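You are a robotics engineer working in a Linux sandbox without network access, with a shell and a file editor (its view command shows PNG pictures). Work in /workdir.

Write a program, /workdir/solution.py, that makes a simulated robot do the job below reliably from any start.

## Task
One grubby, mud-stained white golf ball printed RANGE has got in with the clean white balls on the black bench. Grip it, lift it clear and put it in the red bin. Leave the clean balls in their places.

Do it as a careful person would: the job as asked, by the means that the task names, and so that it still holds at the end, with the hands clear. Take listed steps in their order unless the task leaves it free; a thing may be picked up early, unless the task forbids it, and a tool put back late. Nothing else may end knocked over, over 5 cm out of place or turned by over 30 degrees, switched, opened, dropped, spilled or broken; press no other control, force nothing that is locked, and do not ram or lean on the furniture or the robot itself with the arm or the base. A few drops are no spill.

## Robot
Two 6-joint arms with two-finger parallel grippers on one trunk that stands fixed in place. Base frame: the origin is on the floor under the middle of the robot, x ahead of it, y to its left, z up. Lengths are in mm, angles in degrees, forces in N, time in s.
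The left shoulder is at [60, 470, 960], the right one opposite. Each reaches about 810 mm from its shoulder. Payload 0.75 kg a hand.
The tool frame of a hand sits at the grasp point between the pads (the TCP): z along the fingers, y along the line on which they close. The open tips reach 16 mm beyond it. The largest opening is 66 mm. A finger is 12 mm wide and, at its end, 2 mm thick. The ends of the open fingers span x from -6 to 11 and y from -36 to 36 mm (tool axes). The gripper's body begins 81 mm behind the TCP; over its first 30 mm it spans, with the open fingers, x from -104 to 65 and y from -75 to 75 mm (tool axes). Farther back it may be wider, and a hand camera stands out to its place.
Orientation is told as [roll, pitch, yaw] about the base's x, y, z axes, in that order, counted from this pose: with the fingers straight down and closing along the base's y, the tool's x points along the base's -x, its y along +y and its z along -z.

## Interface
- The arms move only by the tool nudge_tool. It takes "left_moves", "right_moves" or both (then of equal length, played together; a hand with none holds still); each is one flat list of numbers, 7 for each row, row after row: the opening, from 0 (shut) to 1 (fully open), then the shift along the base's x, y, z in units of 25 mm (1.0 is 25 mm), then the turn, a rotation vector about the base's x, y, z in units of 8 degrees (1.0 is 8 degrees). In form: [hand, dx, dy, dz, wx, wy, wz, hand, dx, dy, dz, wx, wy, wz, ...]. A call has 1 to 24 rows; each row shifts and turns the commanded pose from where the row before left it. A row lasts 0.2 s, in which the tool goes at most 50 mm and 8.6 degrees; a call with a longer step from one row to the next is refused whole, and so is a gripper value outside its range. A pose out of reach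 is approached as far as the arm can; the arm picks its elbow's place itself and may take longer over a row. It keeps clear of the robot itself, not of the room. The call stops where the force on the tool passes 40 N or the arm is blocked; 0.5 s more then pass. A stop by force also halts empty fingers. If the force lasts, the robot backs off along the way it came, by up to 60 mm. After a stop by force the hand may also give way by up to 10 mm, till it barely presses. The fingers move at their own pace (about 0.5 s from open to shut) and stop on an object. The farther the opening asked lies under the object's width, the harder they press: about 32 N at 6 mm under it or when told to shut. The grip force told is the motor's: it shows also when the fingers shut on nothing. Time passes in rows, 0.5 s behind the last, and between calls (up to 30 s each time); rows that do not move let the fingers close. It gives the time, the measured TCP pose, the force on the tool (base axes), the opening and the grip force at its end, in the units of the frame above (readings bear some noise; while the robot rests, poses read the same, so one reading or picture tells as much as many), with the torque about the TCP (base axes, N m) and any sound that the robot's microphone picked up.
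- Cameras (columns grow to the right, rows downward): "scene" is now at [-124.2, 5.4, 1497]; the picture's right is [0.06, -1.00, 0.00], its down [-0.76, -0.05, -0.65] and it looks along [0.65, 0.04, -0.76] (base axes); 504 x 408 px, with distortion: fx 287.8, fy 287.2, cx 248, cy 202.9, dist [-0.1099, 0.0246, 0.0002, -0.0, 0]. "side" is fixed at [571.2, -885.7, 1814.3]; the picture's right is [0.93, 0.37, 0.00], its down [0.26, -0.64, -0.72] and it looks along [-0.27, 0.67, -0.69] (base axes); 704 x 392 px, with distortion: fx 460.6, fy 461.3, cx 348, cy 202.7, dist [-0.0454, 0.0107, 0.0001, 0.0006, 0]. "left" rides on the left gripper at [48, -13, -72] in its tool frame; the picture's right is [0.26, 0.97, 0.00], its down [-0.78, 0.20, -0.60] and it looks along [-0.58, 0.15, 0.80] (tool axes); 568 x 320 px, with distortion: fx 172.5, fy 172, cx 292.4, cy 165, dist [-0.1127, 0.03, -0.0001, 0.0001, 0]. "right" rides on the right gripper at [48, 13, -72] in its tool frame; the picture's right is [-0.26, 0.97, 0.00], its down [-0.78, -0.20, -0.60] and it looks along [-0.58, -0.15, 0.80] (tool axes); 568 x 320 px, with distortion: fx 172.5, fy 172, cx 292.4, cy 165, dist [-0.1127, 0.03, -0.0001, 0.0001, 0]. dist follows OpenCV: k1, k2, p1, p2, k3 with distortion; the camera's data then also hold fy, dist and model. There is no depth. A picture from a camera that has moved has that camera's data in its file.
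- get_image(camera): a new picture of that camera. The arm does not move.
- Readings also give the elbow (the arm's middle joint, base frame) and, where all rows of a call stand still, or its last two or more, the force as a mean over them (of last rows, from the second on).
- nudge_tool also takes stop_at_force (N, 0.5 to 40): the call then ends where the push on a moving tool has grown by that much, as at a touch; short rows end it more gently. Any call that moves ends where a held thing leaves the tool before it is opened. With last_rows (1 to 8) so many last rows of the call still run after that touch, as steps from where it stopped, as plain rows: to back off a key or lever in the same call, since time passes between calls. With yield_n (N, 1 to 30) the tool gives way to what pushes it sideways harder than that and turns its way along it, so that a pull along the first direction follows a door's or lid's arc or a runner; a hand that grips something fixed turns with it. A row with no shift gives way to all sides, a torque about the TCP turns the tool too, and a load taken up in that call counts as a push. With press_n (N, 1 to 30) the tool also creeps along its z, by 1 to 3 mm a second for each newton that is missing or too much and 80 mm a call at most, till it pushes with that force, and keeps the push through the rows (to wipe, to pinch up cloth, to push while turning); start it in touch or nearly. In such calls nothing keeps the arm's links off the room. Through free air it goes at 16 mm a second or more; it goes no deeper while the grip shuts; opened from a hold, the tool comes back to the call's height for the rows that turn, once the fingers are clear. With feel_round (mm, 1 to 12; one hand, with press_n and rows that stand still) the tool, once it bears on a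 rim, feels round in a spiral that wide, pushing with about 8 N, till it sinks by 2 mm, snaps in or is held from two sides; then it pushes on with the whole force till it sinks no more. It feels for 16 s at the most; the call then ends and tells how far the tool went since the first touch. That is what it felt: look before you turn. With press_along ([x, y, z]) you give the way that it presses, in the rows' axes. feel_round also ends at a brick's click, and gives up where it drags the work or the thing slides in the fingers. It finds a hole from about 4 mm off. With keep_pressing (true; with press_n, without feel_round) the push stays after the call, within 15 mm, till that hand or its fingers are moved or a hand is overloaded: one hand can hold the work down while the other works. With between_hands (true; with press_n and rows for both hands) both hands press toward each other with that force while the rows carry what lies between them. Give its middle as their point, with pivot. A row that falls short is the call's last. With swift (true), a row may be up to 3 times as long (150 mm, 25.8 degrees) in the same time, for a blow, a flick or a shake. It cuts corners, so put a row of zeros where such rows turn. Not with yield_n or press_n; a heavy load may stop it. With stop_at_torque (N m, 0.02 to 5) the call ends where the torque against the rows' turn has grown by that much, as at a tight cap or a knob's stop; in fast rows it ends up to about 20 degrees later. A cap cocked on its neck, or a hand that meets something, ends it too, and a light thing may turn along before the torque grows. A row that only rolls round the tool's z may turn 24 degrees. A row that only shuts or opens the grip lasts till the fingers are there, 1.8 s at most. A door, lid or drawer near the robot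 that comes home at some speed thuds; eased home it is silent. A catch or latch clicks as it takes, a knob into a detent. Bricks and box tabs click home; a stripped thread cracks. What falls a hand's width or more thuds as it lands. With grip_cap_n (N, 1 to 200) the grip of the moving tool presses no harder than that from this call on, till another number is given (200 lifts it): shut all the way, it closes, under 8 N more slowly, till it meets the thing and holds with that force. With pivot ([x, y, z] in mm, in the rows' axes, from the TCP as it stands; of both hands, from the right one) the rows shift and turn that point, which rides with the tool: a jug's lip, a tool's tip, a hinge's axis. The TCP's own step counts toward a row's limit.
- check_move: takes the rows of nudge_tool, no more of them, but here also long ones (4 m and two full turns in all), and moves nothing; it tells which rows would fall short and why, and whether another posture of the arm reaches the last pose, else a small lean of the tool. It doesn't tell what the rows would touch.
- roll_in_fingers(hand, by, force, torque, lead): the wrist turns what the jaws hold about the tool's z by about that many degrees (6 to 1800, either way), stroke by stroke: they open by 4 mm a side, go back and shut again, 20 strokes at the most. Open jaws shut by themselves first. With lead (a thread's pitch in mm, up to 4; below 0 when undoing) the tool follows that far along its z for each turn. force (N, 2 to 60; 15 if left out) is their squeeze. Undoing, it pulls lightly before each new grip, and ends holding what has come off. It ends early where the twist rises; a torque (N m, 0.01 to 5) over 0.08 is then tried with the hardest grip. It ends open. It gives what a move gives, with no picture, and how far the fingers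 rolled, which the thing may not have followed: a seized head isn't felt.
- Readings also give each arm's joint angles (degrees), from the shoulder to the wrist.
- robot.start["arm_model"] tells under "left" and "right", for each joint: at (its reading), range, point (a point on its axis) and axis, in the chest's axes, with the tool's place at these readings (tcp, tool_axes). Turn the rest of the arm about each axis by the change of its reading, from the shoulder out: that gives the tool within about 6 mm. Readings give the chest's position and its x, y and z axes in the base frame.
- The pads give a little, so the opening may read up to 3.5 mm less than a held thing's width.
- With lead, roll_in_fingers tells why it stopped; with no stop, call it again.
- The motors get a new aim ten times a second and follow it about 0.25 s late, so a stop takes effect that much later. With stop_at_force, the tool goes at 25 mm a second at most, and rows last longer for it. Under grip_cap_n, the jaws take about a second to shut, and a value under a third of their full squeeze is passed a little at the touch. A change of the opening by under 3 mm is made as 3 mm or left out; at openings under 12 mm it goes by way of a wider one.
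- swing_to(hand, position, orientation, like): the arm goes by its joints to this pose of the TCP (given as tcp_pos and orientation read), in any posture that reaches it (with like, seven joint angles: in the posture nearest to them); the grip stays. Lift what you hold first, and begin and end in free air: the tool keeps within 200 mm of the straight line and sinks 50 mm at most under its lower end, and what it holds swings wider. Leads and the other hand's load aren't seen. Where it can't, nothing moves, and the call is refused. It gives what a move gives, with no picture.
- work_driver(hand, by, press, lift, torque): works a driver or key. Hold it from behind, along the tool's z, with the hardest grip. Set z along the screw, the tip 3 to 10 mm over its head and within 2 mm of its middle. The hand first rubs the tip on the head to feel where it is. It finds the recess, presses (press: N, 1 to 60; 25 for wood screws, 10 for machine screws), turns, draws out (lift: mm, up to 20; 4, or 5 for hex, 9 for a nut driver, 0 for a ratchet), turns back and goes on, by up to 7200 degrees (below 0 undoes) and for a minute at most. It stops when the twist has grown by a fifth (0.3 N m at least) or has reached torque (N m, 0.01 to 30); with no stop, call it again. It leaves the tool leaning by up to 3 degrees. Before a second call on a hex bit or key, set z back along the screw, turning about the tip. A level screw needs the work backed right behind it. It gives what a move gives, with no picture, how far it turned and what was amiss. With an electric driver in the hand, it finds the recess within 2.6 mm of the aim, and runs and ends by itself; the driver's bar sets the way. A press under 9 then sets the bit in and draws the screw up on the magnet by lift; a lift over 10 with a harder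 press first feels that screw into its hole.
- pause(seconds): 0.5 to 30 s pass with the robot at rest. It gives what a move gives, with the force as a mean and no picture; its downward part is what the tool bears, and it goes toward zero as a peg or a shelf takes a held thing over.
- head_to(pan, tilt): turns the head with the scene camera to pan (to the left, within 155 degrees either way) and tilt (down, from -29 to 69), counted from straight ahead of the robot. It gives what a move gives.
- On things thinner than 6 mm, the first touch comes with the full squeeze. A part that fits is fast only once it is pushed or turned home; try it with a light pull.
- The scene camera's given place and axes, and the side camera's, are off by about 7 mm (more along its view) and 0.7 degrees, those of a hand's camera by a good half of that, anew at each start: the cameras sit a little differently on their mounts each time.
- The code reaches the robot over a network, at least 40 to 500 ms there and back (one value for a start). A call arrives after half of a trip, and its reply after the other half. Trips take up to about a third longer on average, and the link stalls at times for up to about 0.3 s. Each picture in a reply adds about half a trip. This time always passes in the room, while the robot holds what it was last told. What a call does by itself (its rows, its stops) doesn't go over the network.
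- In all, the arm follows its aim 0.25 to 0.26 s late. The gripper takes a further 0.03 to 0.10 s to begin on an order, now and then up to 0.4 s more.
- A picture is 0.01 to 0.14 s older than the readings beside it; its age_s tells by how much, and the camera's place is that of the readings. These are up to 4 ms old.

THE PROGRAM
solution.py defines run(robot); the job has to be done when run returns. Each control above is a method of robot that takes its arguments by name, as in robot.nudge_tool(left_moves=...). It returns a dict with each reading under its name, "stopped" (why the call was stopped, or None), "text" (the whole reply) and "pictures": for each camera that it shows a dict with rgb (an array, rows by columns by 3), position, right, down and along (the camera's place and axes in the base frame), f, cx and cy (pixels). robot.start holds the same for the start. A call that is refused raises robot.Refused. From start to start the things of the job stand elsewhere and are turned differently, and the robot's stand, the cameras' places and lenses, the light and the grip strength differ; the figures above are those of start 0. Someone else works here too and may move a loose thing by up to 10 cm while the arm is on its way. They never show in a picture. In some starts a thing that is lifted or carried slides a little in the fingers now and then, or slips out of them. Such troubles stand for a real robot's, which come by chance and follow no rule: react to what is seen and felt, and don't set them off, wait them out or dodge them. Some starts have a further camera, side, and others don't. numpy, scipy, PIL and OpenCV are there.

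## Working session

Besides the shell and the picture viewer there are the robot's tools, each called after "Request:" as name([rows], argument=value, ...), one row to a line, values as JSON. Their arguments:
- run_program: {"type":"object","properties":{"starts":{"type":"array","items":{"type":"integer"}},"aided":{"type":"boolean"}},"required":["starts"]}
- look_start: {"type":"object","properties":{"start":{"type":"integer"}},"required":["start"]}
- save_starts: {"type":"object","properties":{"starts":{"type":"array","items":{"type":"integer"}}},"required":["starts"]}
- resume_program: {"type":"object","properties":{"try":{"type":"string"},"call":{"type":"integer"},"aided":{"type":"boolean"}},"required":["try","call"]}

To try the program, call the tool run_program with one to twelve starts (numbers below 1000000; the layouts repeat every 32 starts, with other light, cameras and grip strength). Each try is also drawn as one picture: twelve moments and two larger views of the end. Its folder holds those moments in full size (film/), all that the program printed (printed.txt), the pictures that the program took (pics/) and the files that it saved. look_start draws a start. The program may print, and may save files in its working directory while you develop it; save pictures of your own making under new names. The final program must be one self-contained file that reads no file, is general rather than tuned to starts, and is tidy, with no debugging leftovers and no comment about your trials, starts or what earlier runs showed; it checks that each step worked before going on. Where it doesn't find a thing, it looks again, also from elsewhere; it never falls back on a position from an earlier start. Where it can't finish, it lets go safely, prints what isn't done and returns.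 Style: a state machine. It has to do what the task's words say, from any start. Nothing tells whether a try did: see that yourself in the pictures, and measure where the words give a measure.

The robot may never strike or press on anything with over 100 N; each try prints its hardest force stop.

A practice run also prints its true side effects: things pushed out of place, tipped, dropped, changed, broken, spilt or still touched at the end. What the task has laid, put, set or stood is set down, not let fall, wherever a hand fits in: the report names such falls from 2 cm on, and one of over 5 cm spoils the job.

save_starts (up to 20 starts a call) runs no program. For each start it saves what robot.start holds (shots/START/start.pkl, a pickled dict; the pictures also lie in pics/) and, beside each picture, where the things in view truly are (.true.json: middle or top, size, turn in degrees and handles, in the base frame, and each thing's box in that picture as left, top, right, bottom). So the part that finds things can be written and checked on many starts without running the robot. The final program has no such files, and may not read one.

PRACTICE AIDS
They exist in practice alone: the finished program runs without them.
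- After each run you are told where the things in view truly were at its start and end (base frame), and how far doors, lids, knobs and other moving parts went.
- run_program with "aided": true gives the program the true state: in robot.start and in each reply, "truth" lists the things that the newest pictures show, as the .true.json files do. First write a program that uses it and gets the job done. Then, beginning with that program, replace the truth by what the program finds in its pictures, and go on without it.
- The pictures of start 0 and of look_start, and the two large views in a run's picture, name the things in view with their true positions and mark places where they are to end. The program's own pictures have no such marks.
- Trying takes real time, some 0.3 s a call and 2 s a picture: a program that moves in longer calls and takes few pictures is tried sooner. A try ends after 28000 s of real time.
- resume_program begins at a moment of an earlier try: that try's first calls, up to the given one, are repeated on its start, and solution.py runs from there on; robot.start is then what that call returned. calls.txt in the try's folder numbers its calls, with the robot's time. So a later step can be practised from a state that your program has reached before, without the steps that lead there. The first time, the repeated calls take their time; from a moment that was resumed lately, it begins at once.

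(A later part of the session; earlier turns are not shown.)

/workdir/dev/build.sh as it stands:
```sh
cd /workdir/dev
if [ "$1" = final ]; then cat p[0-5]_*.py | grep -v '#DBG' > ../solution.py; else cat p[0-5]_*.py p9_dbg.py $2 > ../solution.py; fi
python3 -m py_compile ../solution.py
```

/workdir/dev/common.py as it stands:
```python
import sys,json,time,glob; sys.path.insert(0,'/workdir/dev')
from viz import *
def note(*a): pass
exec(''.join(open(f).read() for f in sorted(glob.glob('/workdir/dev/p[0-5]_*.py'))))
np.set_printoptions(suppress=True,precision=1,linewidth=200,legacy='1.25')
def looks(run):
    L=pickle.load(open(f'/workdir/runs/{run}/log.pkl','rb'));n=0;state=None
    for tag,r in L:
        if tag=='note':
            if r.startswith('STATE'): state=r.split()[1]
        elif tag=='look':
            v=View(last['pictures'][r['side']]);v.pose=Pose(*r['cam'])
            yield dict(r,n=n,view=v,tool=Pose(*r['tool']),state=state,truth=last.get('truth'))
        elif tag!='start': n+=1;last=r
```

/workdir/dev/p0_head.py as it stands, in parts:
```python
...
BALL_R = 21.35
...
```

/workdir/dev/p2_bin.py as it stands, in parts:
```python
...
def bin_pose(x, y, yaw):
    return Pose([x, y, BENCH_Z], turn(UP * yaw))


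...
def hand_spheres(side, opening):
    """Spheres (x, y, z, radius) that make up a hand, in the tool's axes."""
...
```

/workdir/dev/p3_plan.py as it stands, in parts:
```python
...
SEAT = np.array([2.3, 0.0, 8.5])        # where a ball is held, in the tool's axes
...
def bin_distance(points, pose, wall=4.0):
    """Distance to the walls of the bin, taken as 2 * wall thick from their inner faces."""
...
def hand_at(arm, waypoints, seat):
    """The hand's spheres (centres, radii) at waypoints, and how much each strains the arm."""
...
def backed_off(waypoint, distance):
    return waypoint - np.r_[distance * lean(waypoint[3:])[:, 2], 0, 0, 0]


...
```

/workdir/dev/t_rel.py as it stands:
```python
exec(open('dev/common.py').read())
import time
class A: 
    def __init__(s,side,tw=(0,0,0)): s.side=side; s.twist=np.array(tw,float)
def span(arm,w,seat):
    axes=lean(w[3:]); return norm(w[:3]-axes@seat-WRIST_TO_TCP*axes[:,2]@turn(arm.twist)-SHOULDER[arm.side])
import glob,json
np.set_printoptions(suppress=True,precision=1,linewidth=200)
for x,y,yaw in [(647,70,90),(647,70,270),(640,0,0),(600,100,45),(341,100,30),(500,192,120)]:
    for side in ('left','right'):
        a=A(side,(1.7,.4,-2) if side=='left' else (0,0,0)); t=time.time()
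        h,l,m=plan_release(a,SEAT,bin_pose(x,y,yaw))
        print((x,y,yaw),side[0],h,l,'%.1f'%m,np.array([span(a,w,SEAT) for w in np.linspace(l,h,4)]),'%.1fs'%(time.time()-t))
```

```bash
cd /workdir && cat > dev/t_rel2.py <<'E'
exec(open('dev/t_rel.py').read().split('for x,y,yaw')[0])
a=A('left',(1.7,.4,-2)); b=bin_pose(647,70,90)
for low in [np.array([675.6,45.3,936.2,42.3,-26.7,-71.]),np.array([677.6,35.5,942.7,40.3,-34.3,-74.7])]:
  for back in (0,10,20,40,80,120,160,200):
    w=backed_off(low,back)
    c,r,s=hand_at(a,w[None],SEAT)
    g=bin_distance(c,b,100)[0]-r
    print(back,w[:3],'span %.0f'%span(a,w,SEAT),'gap %.1f'%g.min(),hand_spheres('left',52)[g.argmin()],'ball %.1f'%(bin_distance(w[None,:3],b,100)-BALL_R)[0])
E
python3 dev/t_rel2.py
```

```text
0 [675.6  45.3 936.2] span 597 gap 4.8 [ -10.    0. -170.   34.] ball 21.0
10 [669.1  49.4 942.6] span 591 gap -1.3 [ 14. -71. -99.   5.] ball 25.0
20 [662.6  53.5 949. ] span 584 gap -7.8 [ 14. -71. -99.   5.] ball 29.1
40 [649.7  61.7 961.9] span 572 gap -20.7 [ 14. -71. -99.   5.] ball 37.3
80 [623.8  78.  987.6] span 549 gap -27.8 [ 54. -15. -85.  14.] ball 37.6
120 [ 597.8   94.4 1013.3] span 529 gap -14.6 [ 27.5 -53.  -50.    0. ] ball 21.3
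160 [ 571.9  110.7 1039. ] span 510 gap -2.2 [ 11.1 -35.5   0.    0. ] ball 8.4
200 [ 546.   127.1 1064.7] span 494 gap 17.8 [  8.  -28.5  16.    0. ] ball 18.7
0 [677.6  35.5 942.7] span 597 gap 4.2 [ -10.    0. -170.   34.] ball 11.1
10 [671.5  40.7 948.7] span 590 gap 1.2 [ 54. -15. -85.  14.] ball 16.3
20 [665.4  45.8 954.8] span 584 gap -3.9 [ 54. -15. -85.  14.] ball 21.5
40 [653.3  56.2 966.8] span 571 gap -14.6 [ 14. -71. -99.   5.] ball 31.8
80 [629.   76.9 990.9] span 546 gap -32.5 [ 54. -15. -85.  14.] ball 38.8
120 [ 604.7   97.6 1015.1] span 524 gap -14.3 [ 27.5 -53.  -50.    0. ] ball 18.1
160 [ 580.4  118.2 1039.2] span 503 gap -0.5 [ 12.5 -38.6  -7.    0. ] ball 2.2
200 [ 556.1  138.9 1063.3] span 485 gap 17.2 [  8.  -28.5  16.    0. ] ball 16.9
```

```bash
cd /workdir && sh dev/build.sh
```

```text
(no output)
```

Request:
run_program(starts=[2,3,4,14,15,16,17,18,19,32,33,44], aided=true)

```text
start 2: the program ran to its end; ended at 113 s after 70 calls; force stops 0; side effects: none; picture: runs/010_start2/film.png
truly, at the start (base frame, mm): golf ball middle [611.0, -158.0, 945.0], turned 92.0 degrees; reject bin middle [341.0, 33.0, 962.0], turned -4.0 degrees; golf ball middle [611.0, -466.0, 945.0], turned 119.0 degrees; golf ball middle [611.0, 486.0, 945.0], turned 41.0 degrees; golf ball middle [611.0, 435.0, 945.0], turned -161.0 degrees; golf ball middle [611.0, -517.0, 945.0], turned -130.0 degrees; golf ball middle [611.0, -415.0, 945.0], turned 5.0 degrees; golf ball middle [611.0, 537.0, 945.0], turned -124.0 degrees; golf ball middle [611.0, 383.0, 945.0], turned -79.0 degrees; golf ball middle [611.0, -569.0, 945.0], turned 88.0 degrees; golf ball middle [611.0, -363.0, 945.0], turned -52.0 degrees; golf ball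 middle [611.0, 589.0, 945.0], turned 48.0 degrees; golf ball middle [611.0, -620.0, 945.0], turned 103.0 degrees; golf ball middle [611.0, -312.0, 945.0], turned 159.0 degrees; golf ball middle [611.0, 640.0, 945.0], turned 90.0 degrees; golf ball middle [662.0, -466.0, 945.0], turned 27.0 degrees
truly, at the end (base frame, mm): golf ball middle [312.0, 2.0, 925.0], turned -146.0 degrees; reject bin middle [341.0, 33.0, 962.0], turned -4.0 degrees; golf ball middle [611.0, 486.0, 945.0], turned 41.0 degrees; golf ball middle [611.0, 435.0, 945.0], turned -161.0 degrees; golf ball middle [611.0, 537.0, 945.0], turned -124.0 degrees; golf ball middle [611.0, 383.0, 945.0], turned -79.0 degrees; golf ball middle [611.0, -466.0, 945.0], turned 119.0 degrees; golf ball middle [611.0, -517.0, 945.0], turned -130.0 degrees; golf ball middle [611.0, 589.0, 945.0], turned 48.0 degrees; golf ball middle [611.0, -415.0, 945.0], turned 5.0 degrees; golf ball middle [611.0, -569.0, 945.0], turned 88.0 degrees; golf ball middle [611.0, -363.0, 945.0], turned -52.0 degrees; golf ball middle [611.0, 640.0, 945.0], turned 90.0 degrees; golf ball middle [611.0, -620.0, 945.0], turned 103.0 degrees; golf ball middle [662.0, 486.0, 945.0], turned 142.0 degrees; golf ball middle [662.0, 435.0, 945.0], turned 140.0 degrees
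Done: the stained ball lies in the red bin.

start 3: the program ran to its end; ended at 140 s after 87 calls; force stops 0; side effects: none; picture: runs/010_start3/film.png
truly, at the start (base frame, mm): golf ball middle [661.0, -158.0, 945.0], turned 92.0 degrees; reject bin middle [497.0, 79.0, 962.0], turned 44.0 degrees; golf ball middle [661.0, -466.0, 945.0], turned 119.0 degrees; golf ball middle [661.0, 486.0, 945.0], turned 41.0 degrees; golf ball middle [661.0, 435.0, 945.0], turned -161.0 degrees; golf ball middle [661.0, -517.0, 945.0], turned -130.0 degrees; golf ball middle [661.0, -415.0, 945.0], turned 5.0 degrees; golf ball middle [661.0, 537.0, 945.0], turned -124.0 degrees; golf ball middle [661.0, 383.0, 945.0], turned -79.0 degrees; golf ball middle [661.0, -569.0, 945.0], turned 88.0 degrees; golf ball middle [661.0, -363.0, 945.0], turned -52.0 degrees; golf ball middle [661.0, 589.0, 945.0], turned 48.0 degrees; golf ball middle [661.0, -620.0, 945.0], turned 103.0 degrees; golf ball middle [661.0, -312.0, 945.0], turned 159.0 degrees
truly, at the end (base frame, mm): golf ball middle [501.0, 58.0, 925.0], turned 92.0 degrees; reject bin middle [497.0, 79.0, 962.0], turned 44.0 degrees; golf ball middle [661.0, 486.0, 945.0], turned 41.0 degrees; golf ball middle [661.0, -466.0, 945.0], turned 119.0 degrees; golf ball middle [661.0, 435.0, 945.0], turned -161.0 degrees; golf ball middle [661.0, -517.0, 945.0], turned -130.0 degrees; golf ball middle [661.0, -415.0, 945.0], turned 5.0 degrees; golf ball middle [661.0, 537.0, 945.0], turned -124.0 degrees; golf ball middle [661.0, 383.0, 945.0], turned -79.0 degrees; golf ball middle [661.0, -569.0, 945.0], turned 88.0 degrees; golf ball middle [661.0, -363.0, 945.0], turned -52.0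 degrees
Done: the stained ball lies in the red bin.

start 4: the program ran to its end; ended at 137 s after 88 calls; force stops 0; side effects: none; picture: runs/010_start4/film.png
truly, at the start (base frame, mm): golf ball middle [611.0, -158.0, 945.0], turned 92.0 degrees; reject bin middle [362.0, 192.0, 962.0], turned 159.0 degrees; golf ball middle [611.0, 486.0, 945.0], turned 41.0 degrees; golf ball middle [611.0, -466.0, 945.0], turned 119.0 degrees; golf ball middle [611.0, 435.0, 945.0], turned -161.0 degrees; golf ball middle [611.0, -517.0, 945.0], turned -130.0 degrees; golf ball middle [611.0, -415.0, 945.0], turned 5.0 degrees; golf ball middle [611.0, 537.0, 945.0], turned -124.0 degrees; golf ball middle [611.0, 383.0, 945.0], turned -79.0 degrees; golf ball middle [611.0, -569.0, 945.0], turned 88.0 degrees; golf ball middle [611.0, -363.0, 945.0], turned -52.0 degrees; golf ball middle [611.0, 589.0, 945.0], turned 48.0 degrees; golf ball middle [611.0, -620.0, 945.0], turned 103.0 degrees; golf ball middle [611.0, -312.0, 945.0], turned 159.0 degrees; golf ball middle [611.0, 640.0, 945.0], turned 90.0 degrees; golf ball middle [662.0, 486.0, 945.0], turned 142.0 degrees
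truly, at the end (base frame, mm): golf ball middle [387.0, 178.0, 925.0], turned 176.0 degrees; reject bin middle [362.0, 192.0, 962.0], turned 159.0 degrees; golf ball middle [611.0, 486.0, 945.0], turned 41.0 degrees; golf ball middle [611.0, 435.0, 945.0], turned -161.0 degrees; golf ball middle [611.0, 537.0, 945.0], turned -124.0 degrees; golf ball middle [611.0, 383.0, 945.0], turned -79.0 degrees; golf ball middle [611.0, -466.0, 945.0], turned 119.0 degrees; golf ball middle [611.0, -517.0, 945.0], turned -130.0 degrees; golf ball middle [611.0, -415.0, 945.0], turned 5.0 degrees; golf ball middle [611.0, 589.0, 945.0], turned 48.0 degrees; golf ball middle [611.0, -569.0, 945.0], turned 88.0 degrees; golf ball middle [611.0, -363.0, 945.0], turned -52.0 degrees; golf ball middle [611.0, 640.0, 945.0], turned 90.0 degrees; golf ball middle [611.0, -620.0, 945.0], turned 103.0 degrees; golf ball middle [611.0, -312.0, 945.0], turned 159.0 degrees; golf ball middle [662.0, 486.0, 945.0], turned 142.0 degrees
Done: the stained ball lies in the red bin.

start 14: the program ran to its end; ended at 146 s after 88 calls; force stops 0; side effects: none; picture: runs/010_start14/film.png
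truly, at the start (base frame, mm): golf ball middle [611.0, -158.0, 945.0], turned 92.0 degrees; reject bin middle [509.0, 135.0, 962.0], turned 8.0 degrees; golf ball middle [611.0, -466.0, 945.0], turned 119.0 degrees; golf ball middle [611.0, 486.0, 945.0], turned 41.0 degrees; golf ball middle [611.0, 435.0, 945.0], turned -161.0 degrees; golf ball middle [611.0, -517.0, 945.0], turned -130.0 degrees; golf ball middle [611.0, -415.0, 945.0], turned 5.0 degrees; golf ball middle [611.0, 537.0, 945.0], turned -124.0 degrees; golf ball middle [611.0, 383.0, 945.0], turned -79.0 degrees; golf ball middle [611.0, -569.0, 945.0], turned 88.0 degrees; golf ball middle [611.0, -363.0, 945.0], turned -52.0 degrees; golf ball middle [611.0, 589.0, 945.0], turned 48.0 degrees; golf ball middle [611.0, -620.0, 945.0], turned 103.0 degrees; golf ball middle [611.0, -312.0, 945.0], turned 159.0 degrees; golf ball middle [611.0, 640.0, 945.0], turned 90.0 degrees; golf ball middle [662.0, -466.0, 945.0], turned 27.0 degrees
truly, at the end (base frame, mm): golf ball middle [542.0, 137.0, 925.0], turned -164.0 degrees; reject bin middle [509.0, 135.0, 963.0], turned 8.0 degrees; golf ball middle [611.0, -466.0, 945.0], turned 119.0 degrees; golf ball middle [611.0, 486.0, 945.0], turned 41.0 degrees; golf ball middle [611.0, 435.0, 945.0], turned -161.0 degrees; golf ball middle [611.0, -517.0, 945.0], turned -130.0 degrees; golf ball middle [611.0, -415.0, 945.0], turned 5.0 degrees; golf ball middle [611.0, 537.0, 945.0], turned -124.0 degrees; golf ball middle [611.0, 383.0, 945.0], turned -79.0 degrees; golf ball middle [611.0, -569.0, 945.0], turned 88.0 degrees; golf ball middle [611.0, -363.0, 945.0], turned -52.0 degrees; golf ball middle [611.0, 589.0, 945.0], turned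 48.0 degrees; golf ball middle [611.0, -620.0, 945.0], turned 103.0 degrees; golf ball middle [611.0, -312.0, 945.0], turned 159.0 degrees; golf ball middle [611.0, 640.0, 945.0], turned 90.0 degrees; golf ball middle [662.0, 486.0, 945.0], turned 142.0 degrees
Done: the stained ball lies in the red bin.

start 15: the program ran to its end; ended at 144 s after 88 calls; force stops 1, the hardest at 40 N; side effects: none; picture: runs/010_start15/film.png
truly, at the start (base frame, mm): golf ball middle [611.0, -108.0, 945.0], turned 92.0 degrees; reject bin middle [453.0, 94.0, 962.0], turned 129.0 degrees; golf ball middle [611.0, -467.0, 945.0], turned -130.0 degrees; golf ball middle [611.0, 485.0, 945.0], turned -161.0 degrees; golf ball middle [611.0, 433.0, 945.0], turned -79.0 degrees; golf ball middle [611.0, -519.0, 945.0], turned 88.0 degrees; golf ball middle [611.0, -416.0, 945.0], turned 119.0 degrees; golf ball middle [611.0, 536.0, 945.0], turned 41.0 degrees; golf ball middle [611.0, -570.0, 945.0], turned 103.0 degrees; golf ball middle [611.0, -365.0, 945.0], turned 5.0 degrees; golf ball middle [611.0, 587.0, 945.0], turned -124.0 degrees; golf ball middle [611.0, -313.0, 945.0], turned -52.0 degrees; golf ball middle [611.0, 639.0, 945.0], turned 48.0 degrees; golf ball middle [662.0, 485.0, 945.0], turned 140.0 degrees; golf ball middle [662.0, -467.0, 945.0], turned -95.0 degrees; golf ball middle [662.0, 433.0, 945.0], turned -163.0 degrees
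truly, at the end (base frame, mm): golf ball middle [461.0, 65.0, 925.0], turned 136.0 degrees; reject bin middle [453.0, 94.0, 962.0], turned 129.0 degrees; golf ball middle [611.0, 485.0, 945.0], turned -161.0 degrees; golf ball middle [611.0, 433.0, 945.0], turned -79.0 degrees; golf ball middle [611.0, 536.0, 945.0], turned 41.0 degrees; golf ball middle [611.0, -467.0, 945.0], turned -130.0 degrees; golf ball middle [611.0, -519.0, 945.0], turned 88.0 degrees; golf ball middle [611.0, -416.0, 945.0], turned 119.0 degrees; golf ball middle [611.0, -570.0, 945.0], turned 103.0 degrees; golf ball middle [611.0, 587.0, 945.0], turned -124.0 degrees; golf ball middle [611.0, -365.0, 945.0], turned 5.0 degrees; golf ball middle [611.0, 639.0, 945.0], turned 48.0 degrees; golf ball middle [611.0, -313.0, 945.0], turned -52.0 degrees; golf ball middle [662.0, 485.0, 945.0], turned 140.0 degrees; golf ball middle [662.0, 433.0, 945.0], turned -163.0 degrees; golf ball middle [662.0, 536.0, 945.0], turned 142.0 degrees
Done: the stained ball lies in the red bin.

start 16: the program ran to its end; ended at 137 s after 69 calls; force stops 0; side effects: none; picture: runs/010_start16/film.png
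truly, at the start (base frame, mm): golf ball middle [611.0, -158.0, 945.0], turned 92.0 degrees; reject bin middle [374.0, -27.0, 962.0], turned -117.0 degrees; golf ball middle [610.0, 486.0, 945.0], turned 41.0 degrees; golf ball middle [610.0, 435.0, 945.0], turned -161.0 degrees; golf ball middle [610.0, 538.0, 945.0], turned -124.0 degrees; golf ball middle [610.0, 384.0, 945.0], turned -79.0 degrees; golf ball middle [610.0, 589.0, 945.0], turned 48.0 degrees; golf ball middle [610.0, 640.0, 945.0], turned 90.0 degrees; golf ball middle [611.0, -209.0, 945.0], turned -128.0 degrees; golf ball middle [662.0, 486.0, 945.0], turned 142.0 degrees; golf ball middle [662.0, 435.0, 945.0], turned 140.0 degrees; golf ball middle [611.0, -260.0, 945.0], turned 146.0 degrees; golf ball middle [662.0, 538.0, 945.0], turned 46.0 degrees; golf ball middle [662.0, 384.0, 945.0], turned -163.0 degrees; golf ball middle [611.0, -312.0, 945.0], turned 159.0 degrees; golf ball middle [662.0, 589.0, 945.0], turned -170.0 degrees
truly, at the end (base frame, mm): golf ball middle [358.0, 14.0, 925.0], turned 102.0 degrees; reject bin middle [374.0, -27.0, 962.0], turned -117.0 degrees; golf ball middle [610.0, 486.0, 945.0], turned 41.0 degrees; golf ball middle [610.0, 435.0, 945.0], turned -161.0 degrees; golf ball middle [610.0, 538.0, 945.0], turned -124.0 degrees; golf ball middle [610.0, 384.0, 945.0], turned -79.0 degrees; golf ball middle [610.0, 589.0, 945.0], turned 48.0 degrees; golf ball middle [611.0, -466.0, 945.0], turned 119.0 degrees; golf ball middle [611.0, -517.0, 945.0], turned -130.0 degrees; golf ball middle [611.0, -414.0, 945.0], turned 5.0 degrees; golf ball middle [611.0, -568.0, 945.0], turned 88.0 degrees; golf ball middle [611.0, -363.0, 945.0], turned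 -52.0 degrees; golf ball middle [610.0, 640.0, 945.0], turned 90.0 degrees; golf ball middle [662.0, 486.0, 945.0], turned 142.0 degrees; golf ball middle [662.0, 435.0, 945.0], turned 140.0 degrees; golf ball middle [611.0, -620.0, 945.0], turned 103.0 degrees
Done: the stained ball lies in the red bin.

start 17: the program ran to its end; ended at 152 s after 86 calls; force stops 0; side effects: none; picture: runs/010_start17/film.png
truly, at the start (base frame, mm): golf ball middle [611.0, -158.0, 945.0], turned 92.0 degrees; reject bin middle [368.0, 191.0, 962.0], turned 110.0 degrees; golf ball middle [611.0, -466.0, 945.0], turned 119.0 degrees; golf ball middle [611.0, 486.0, 945.0], turned 41.0 degrees; golf ball middle [611.0, 435.0, 945.0], turned -161.0 degrees; golf ball middle [611.0, -517.0, 945.0], turned -130.0 degrees; golf ball middle [611.0, -415.0, 945.0], turned 5.0 degrees; golf ball middle [611.0, 537.0, 945.0], turned -124.0 degrees; golf ball middle [611.0, 383.0, 945.0], turned -79.0 degrees; golf ball middle [611.0, -569.0, 945.0], turned 88.0 degrees; golf ball middle [611.0, -363.0, 945.0], turned -52.0 degrees; golf ball middle [611.0, 589.0, 945.0], turned 48.0 degrees; golf ball middle [611.0, -620.0, 945.0], turned 103.0 degrees; golf ball middle [611.0, -312.0, 945.0], turned 159.0 degrees; golf ball middle [611.0, 640.0, 945.0], turned 90.0 degrees; golf ball middle [662.0, -466.0, 945.0], turned 27.0 degrees
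truly, at the end (base frame, mm): golf ball middle [416.0, 176.0, 925.0], turned 128.0 degrees; reject bin middle [368.0, 191.0, 962.0], turned 110.0 degrees; golf ball middle [611.0, 486.0, 945.0], turned 41.0 degrees; golf ball middle [611.0, 435.0, 945.0], turned -161.0 degrees; golf ball middle [611.0, 537.0, 945.0], turned -124.0 degrees; golf ball middle [611.0, 383.0, 945.0], turned -79.0 degrees; golf ball middle [611.0, -466.0, 945.0], turned 119.0 degrees; golf ball middle [611.0, -517.0, 945.0], turned -130.0 degrees; golf ball middle [611.0, -415.0, 945.0], turned 5.0 degrees; golf ball middle [611.0, 589.0, 945.0], turned 48.0 degrees; golf ball middle [611.0, -569.0, 945.0], turned 88.0 degrees; golf ball middle [611.0, -363.0, 945.0], turned -52.0 degrees; golf ball middle [611.0, 640.0, 945.0], turned 90.0 degrees; golf ball middle [611.0, -620.0, 945.0], turned 103.0 degrees; golf ball middle [662.0, 486.0, 945.0], turned 142.0 degrees; golf ball middle [662.0, 435.0, 945.0], turned 140.0 degrees
Done: the stained ball lies in the red bin.

start 18: the program ran to its end; ended at 153 s after 87 calls; force stops 0; side effects: none; picture: runs/010_start18/film.png
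truly, at the start (base frame, mm): golf ball middle [661.0, -158.0, 945.0], turned 92.0 degrees; reject bin middle [465.0, 25.0, 962.0], turned 30.0 degrees; golf ball middle [661.0, -466.0, 945.0], turned 119.0 degrees; golf ball middle [661.0, 486.0, 945.0], turned 41.0 degrees; golf ball middle [661.0, 435.0, 945.0], turned -161.0 degrees; golf ball middle [661.0, -517.0, 945.0], turned -130.0 degrees; golf ball middle [661.0, -415.0, 945.0], turned 5.0 degrees; golf ball middle [661.0, 537.0, 945.0], turned -124.0 degrees; golf ball middle [661.0, 383.0, 945.0], turned -79.0 degrees; golf ball middle [661.0, -569.0, 945.0], turned 88.0 degrees; golf ball middle [661.0, -363.0, 945.0], turned -52.0 degrees; golf ball middle [661.0, 589.0, 945.0], turned 48.0 degrees; golf ball middle [661.0, -620.0, 945.0], turned 103.0 degrees; golf ball middle [661.0, -312.0, 945.0], turned 159.0 degrees
truly, at the end (base frame, mm): golf ball middle [469.0, 2.0, 925.0], turned 70.0 degrees; reject bin middle [465.0, 25.0, 962.0], turned 30.0 degrees; golf ball middle [661.0, 486.0, 945.0], turned 41.0 degrees; golf ball middle [661.0, 435.0, 945.0], turned -161.0 degrees; golf ball middle [661.0, -466.0, 945.0], turned 119.0 degrees; golf ball middle [661.0, 537.0, 945.0], turned -124.0 degrees; golf ball middle [661.0, -517.0, 945.0], turned -130.0 degrees; golf ball middle [661.0, -415.0, 945.0], turned 5.0 degrees; golf ball middle [661.0, 383.0, 945.0], turned -79.0 degrees; golf ball middle [661.0, -569.0, 945.0], turned 88.0 degrees; golf ball middle [661.0, 589.0, 945.0], turned 48.0 degrees
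Done: the stained ball lies in the red bin.

start 19: the program ran to its end; ended at 190 s after 91 calls; force stops 0; side effects: none; picture: runs/010_start19/film.png
truly, at the start (base frame, mm): golf ball middle [611.0, -208.0, 945.0], turned 92.0 degrees; reject bin middle [405.0, 19.0, 962.0], turned 67.0 degrees; golf ball middle [611.0, 487.0, 945.0], turned -124.0 degrees; golf ball middle [611.0, 436.0, 945.0], turned 41.0 degrees; golf ball middle [611.0, 539.0, 945.0], turned 48.0 degrees; golf ball middle [611.0, 385.0, 945.0], turned -161.0 degrees; golf ball middle [611.0, 590.0, 945.0], turned 90.0 degrees; golf ball middle [611.0, 333.0, 945.0], turned -79.0 degrees; golf ball middle [611.0, 642.0, 945.0], turned -77.0 degrees; golf ball middle [611.0, -259.0, 945.0], turned -128.0 degrees; golf ball middle [662.0, 487.0, 945.0], turned 46.0 degrees; golf ball middle [662.0, 436.0, 945.0], turned 142.0 degrees; golf ball middle [611.0, -311.0, 945.0], turned 146.0 degrees; golf ball middle [662.0, 539.0, 945.0], turned -170.0 degrees; golf ball middle [662.0, 385.0, 945.0], turned 140.0 degrees; golf ball middle [662.0, 590.0, 945.0], turned -139.0 degrees
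truly, at the end (base frame, mm): golf ball middle [407.0, -9.0, 925.0], turned 99.0 degrees; reject bin middle [405.0, 19.0, 962.0], turned 67.0 degrees; golf ball middle [611.0, 487.0, 945.0], turned -124.0 degrees; golf ball middle [611.0, 436.0, 945.0], turned 41.0 degrees; golf ball middle [611.0, -465.0, 945.0], turned 5.0 degrees; golf ball middle [611.0, -516.0, 945.0], turned 119.0 degrees; golf ball middle [611.0, 539.0, 945.0], turned 48.0 degrees; golf ball middle [611.0, -413.0, 945.0], turned -52.0 degrees; golf ball middle [611.0, 385.0, 945.0], turned -161.0 degrees; golf ball middle [611.0, -567.0, 945.0], turned -130.0 degrees; golf ball middle [611.0, 590.0, 945.0], turned 90.0 degrees; golf ball middle [611.0, -362.0, 945.0], turned 159.0 degrees; golf ball middle [611.0, 333.0, 945.0], turned -79.0 degrees; golf ball middle [611.0, -619.0, 945.0], turned 88.0 degrees; golf ball middle [611.0, -311.0, 945.0], turned 146.0 degrees; golf ball middle [611.0, 642.0, 945.0], turned -77.0 degrees
Done: the stained ball lies in the red bin.

start 32: the program ran to its end; ended at 183 s after 97 calls; force stops 0; side effects: none; picture: runs/010_start32/film.png
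truly, at the start (base frame, mm): golf ball middle [611.0, -208.0, 945.0], turned 92.0 degrees; reject bin middle [440.0, 81.0, 962.0], turned 44.0 degrees; golf ball middle [611.0, 487.0, 945.0], turned -124.0 degrees; golf ball middle [611.0, 436.0, 945.0], turned 41.0 degrees; golf ball middle [611.0, 539.0, 945.0], turned 48.0 degrees; golf ball middle [611.0, 385.0, 945.0], turned -161.0 degrees; golf ball middle [611.0, 590.0, 945.0], turned 90.0 degrees; golf ball middle [611.0, 333.0, 945.0], turned -79.0 degrees; golf ball middle [611.0, 642.0, 945.0], turned -77.0 degrees; golf ball middle [611.0, -259.0, 945.0], turned -128.0 degrees; golf ball middle [662.0, 487.0, 945.0], turned 46.0 degrees; golf ball middle [662.0, 436.0, 945.0], turned 142.0 degrees; golf ball middle [611.0, -311.0, 945.0], turned 146.0 degrees; golf ball middle [662.0, 539.0, 945.0], turned -170.0 degrees; golf ball middle [662.0, 385.0, 945.0], turned 140.0 degrees; golf ball middle [611.0, 693.0, 945.0], turned -55.0 degrees
truly, at the end (base frame, mm): golf ball middle [419.0, 53.0, 925.0], turned 70.0 degrees; reject bin middle [440.0, 81.0, 962.0], turned 44.0 degrees; golf ball middle [611.0, 487.0, 945.0], turned -124.0 degrees; golf ball middle [611.0, 436.0, 945.0], turned 41.0 degrees; golf ball middle [611.0, -465.0, 945.0], turned 5.0 degrees; golf ball middle [611.0, 539.0, 945.0], turned 48.0 degrees; golf ball middle [611.0, -516.0, 945.0], turned 119.0 degrees; golf ball middle [611.0, -413.0, 945.0], turned -52.0 degrees; golf ball middle [611.0, 385.0, 945.0], turned -161.0 degrees; golf ball middle [611.0, -567.0, 945.0], turned -130.0 degrees; golf ball middle [611.0, 590.0, 945.0], turned 90.0 degrees; golf ball middle [611.0, -362.0, 945.0], turned 159.0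 degrees; golf ball middle [611.0, 333.0, 945.0], turned -79.0 degrees; golf ball middle [611.0, -619.0, 945.0], turned 88.0 degrees; golf ball middle [611.0, 642.0, 945.0], turned -77.0 degrees; golf ball middle [611.0, -311.0, 945.0], turned 146.0 degrees
Done: the stained ball lies in the red bin.

start 33: the program ran to its end; ended at 236 s after 137 calls; force stops 0; side effects: bin reject was pushed out of place; picture: runs/010_start33/film.png
truly, at the start (base frame, mm): golf ball middle [661.0, -208.0, 945.0], turned 92.0 degrees; reject bin middle [572.0, 80.0, 962.0], turned -87.0 degrees; golf ball middle [661.0, -465.0, 945.0], turned 5.0 degrees; golf ball middle [661.0, 487.0, 945.0], turned -124.0 degrees; golf ball middle [661.0, 436.0, 945.0], turned 41.0 degrees; golf ball middle [661.0, -516.0, 945.0], turned 119.0 degrees; golf ball middle [661.0, -413.0, 945.0], turned -52.0 degrees; golf ball middle [661.0, 539.0, 945.0], turned 48.0 degrees; golf ball middle [661.0, 385.0, 945.0], turned -161.0 degrees; golf ball middle [661.0, -567.0, 945.0], turned -130.0 degrees; golf ball middle [661.0, -362.0, 945.0], turned 159.0 degrees; golf ball middle [661.0, 590.0, 945.0], turned 90.0 degrees; golf ball middle [661.0, 333.0, 945.0], turned -79.0 degrees; golf ball middle [661.0, -619.0, 945.0], turned 88.0 degrees; golf ball middle [661.0, -311.0, 945.0], turned 146.0 degrees
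truly, at the end (base frame, mm): golf ball middle [473.0, 20.0, 925.0], turned 106.0 degrees; reject bin middle [516.0, 57.0, 963.0], turned -89.0 degrees; golf ball middle [661.0, 487.0, 945.0], turned -124.0 degrees; golf ball middle [661.0, 436.0, 945.0], turned 41.0 degrees; golf ball middle [661.0, 539.0, 945.0], turned 48.0 degrees; golf ball middle [661.0, 385.0, 945.0], turned -161.0 degrees; golf ball middle [661.0, 590.0, 945.0], turned 90.0 degrees; golf ball middle [661.0, -465.0, 945.0], turned 5.0 degrees; golf ball middle [661.0, -516.0, 945.0], turned 119.0 degrees; golf ball middle [661.0, 333.0, 945.0], turned -79.0 degrees; golf ball middle [661.0, -413.0, 945.0], turned -52.0 degrees; golf ball middle [661.0, -567.0, 945.0], turned -130.0 degrees
lower: the hand did not get down into the bin
Done: the stained ball lies in the red bin.

start 44: the program ran to its end; ended at 176 s after 97 calls; force stops 0; side effects: none; picture: runs/010_start44/film.png
truly, at the start (base frame, mm): golf ball middle [661.0, -308.0, 945.0], turned 92.0 degrees; reject bin middle [472.0, 61.0, 962.0], turned -59.0 degrees; golf ball middle [661.0, 490.0, 945.0], turned 90.0 degrees; golf ball middle [661.0, 439.0, 945.0], turned 48.0 degrees; golf ball middle [661.0, 542.0, 945.0], turned -77.0 degrees; golf ball middle [661.0, 387.0, 945.0], turned -124.0 degrees; golf ball middle [661.0, 593.0, 945.0], turned -55.0 degrees; golf ball middle [661.0, 336.0, 945.0], turned 41.0 degrees
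truly, at the end (base frame, mm): golf ball middle [520.0, 56.0, 925.0], turned -176.0 degrees; reject bin middle [472.0, 61.0, 962.0], turned -59.0 degrees; golf ball middle [661.0, 490.0, 945.0], turned 90.0 degrees; golf ball middle [661.0, 439.0, 945.0], turned 48.0 degrees; golf ball middle [661.0, -462.0, 945.0], turned 159.0 degrees; golf ball middle [661.0, -513.0, 945.0], turned -52.0 degrees; golf ball middle [661.0, 542.0, 945.0], turned -77.0 degrees; golf ball middle [661.0, -411.0, 945.0], turned 146.0 degrees; golf ball middle [661.0, 387.0, 945.0], turned -124.0 degrees; golf ball middle [661.0, -565.0, 945.0], turned 5.0 degrees
Done: the stained ball lies in the red bin.
```

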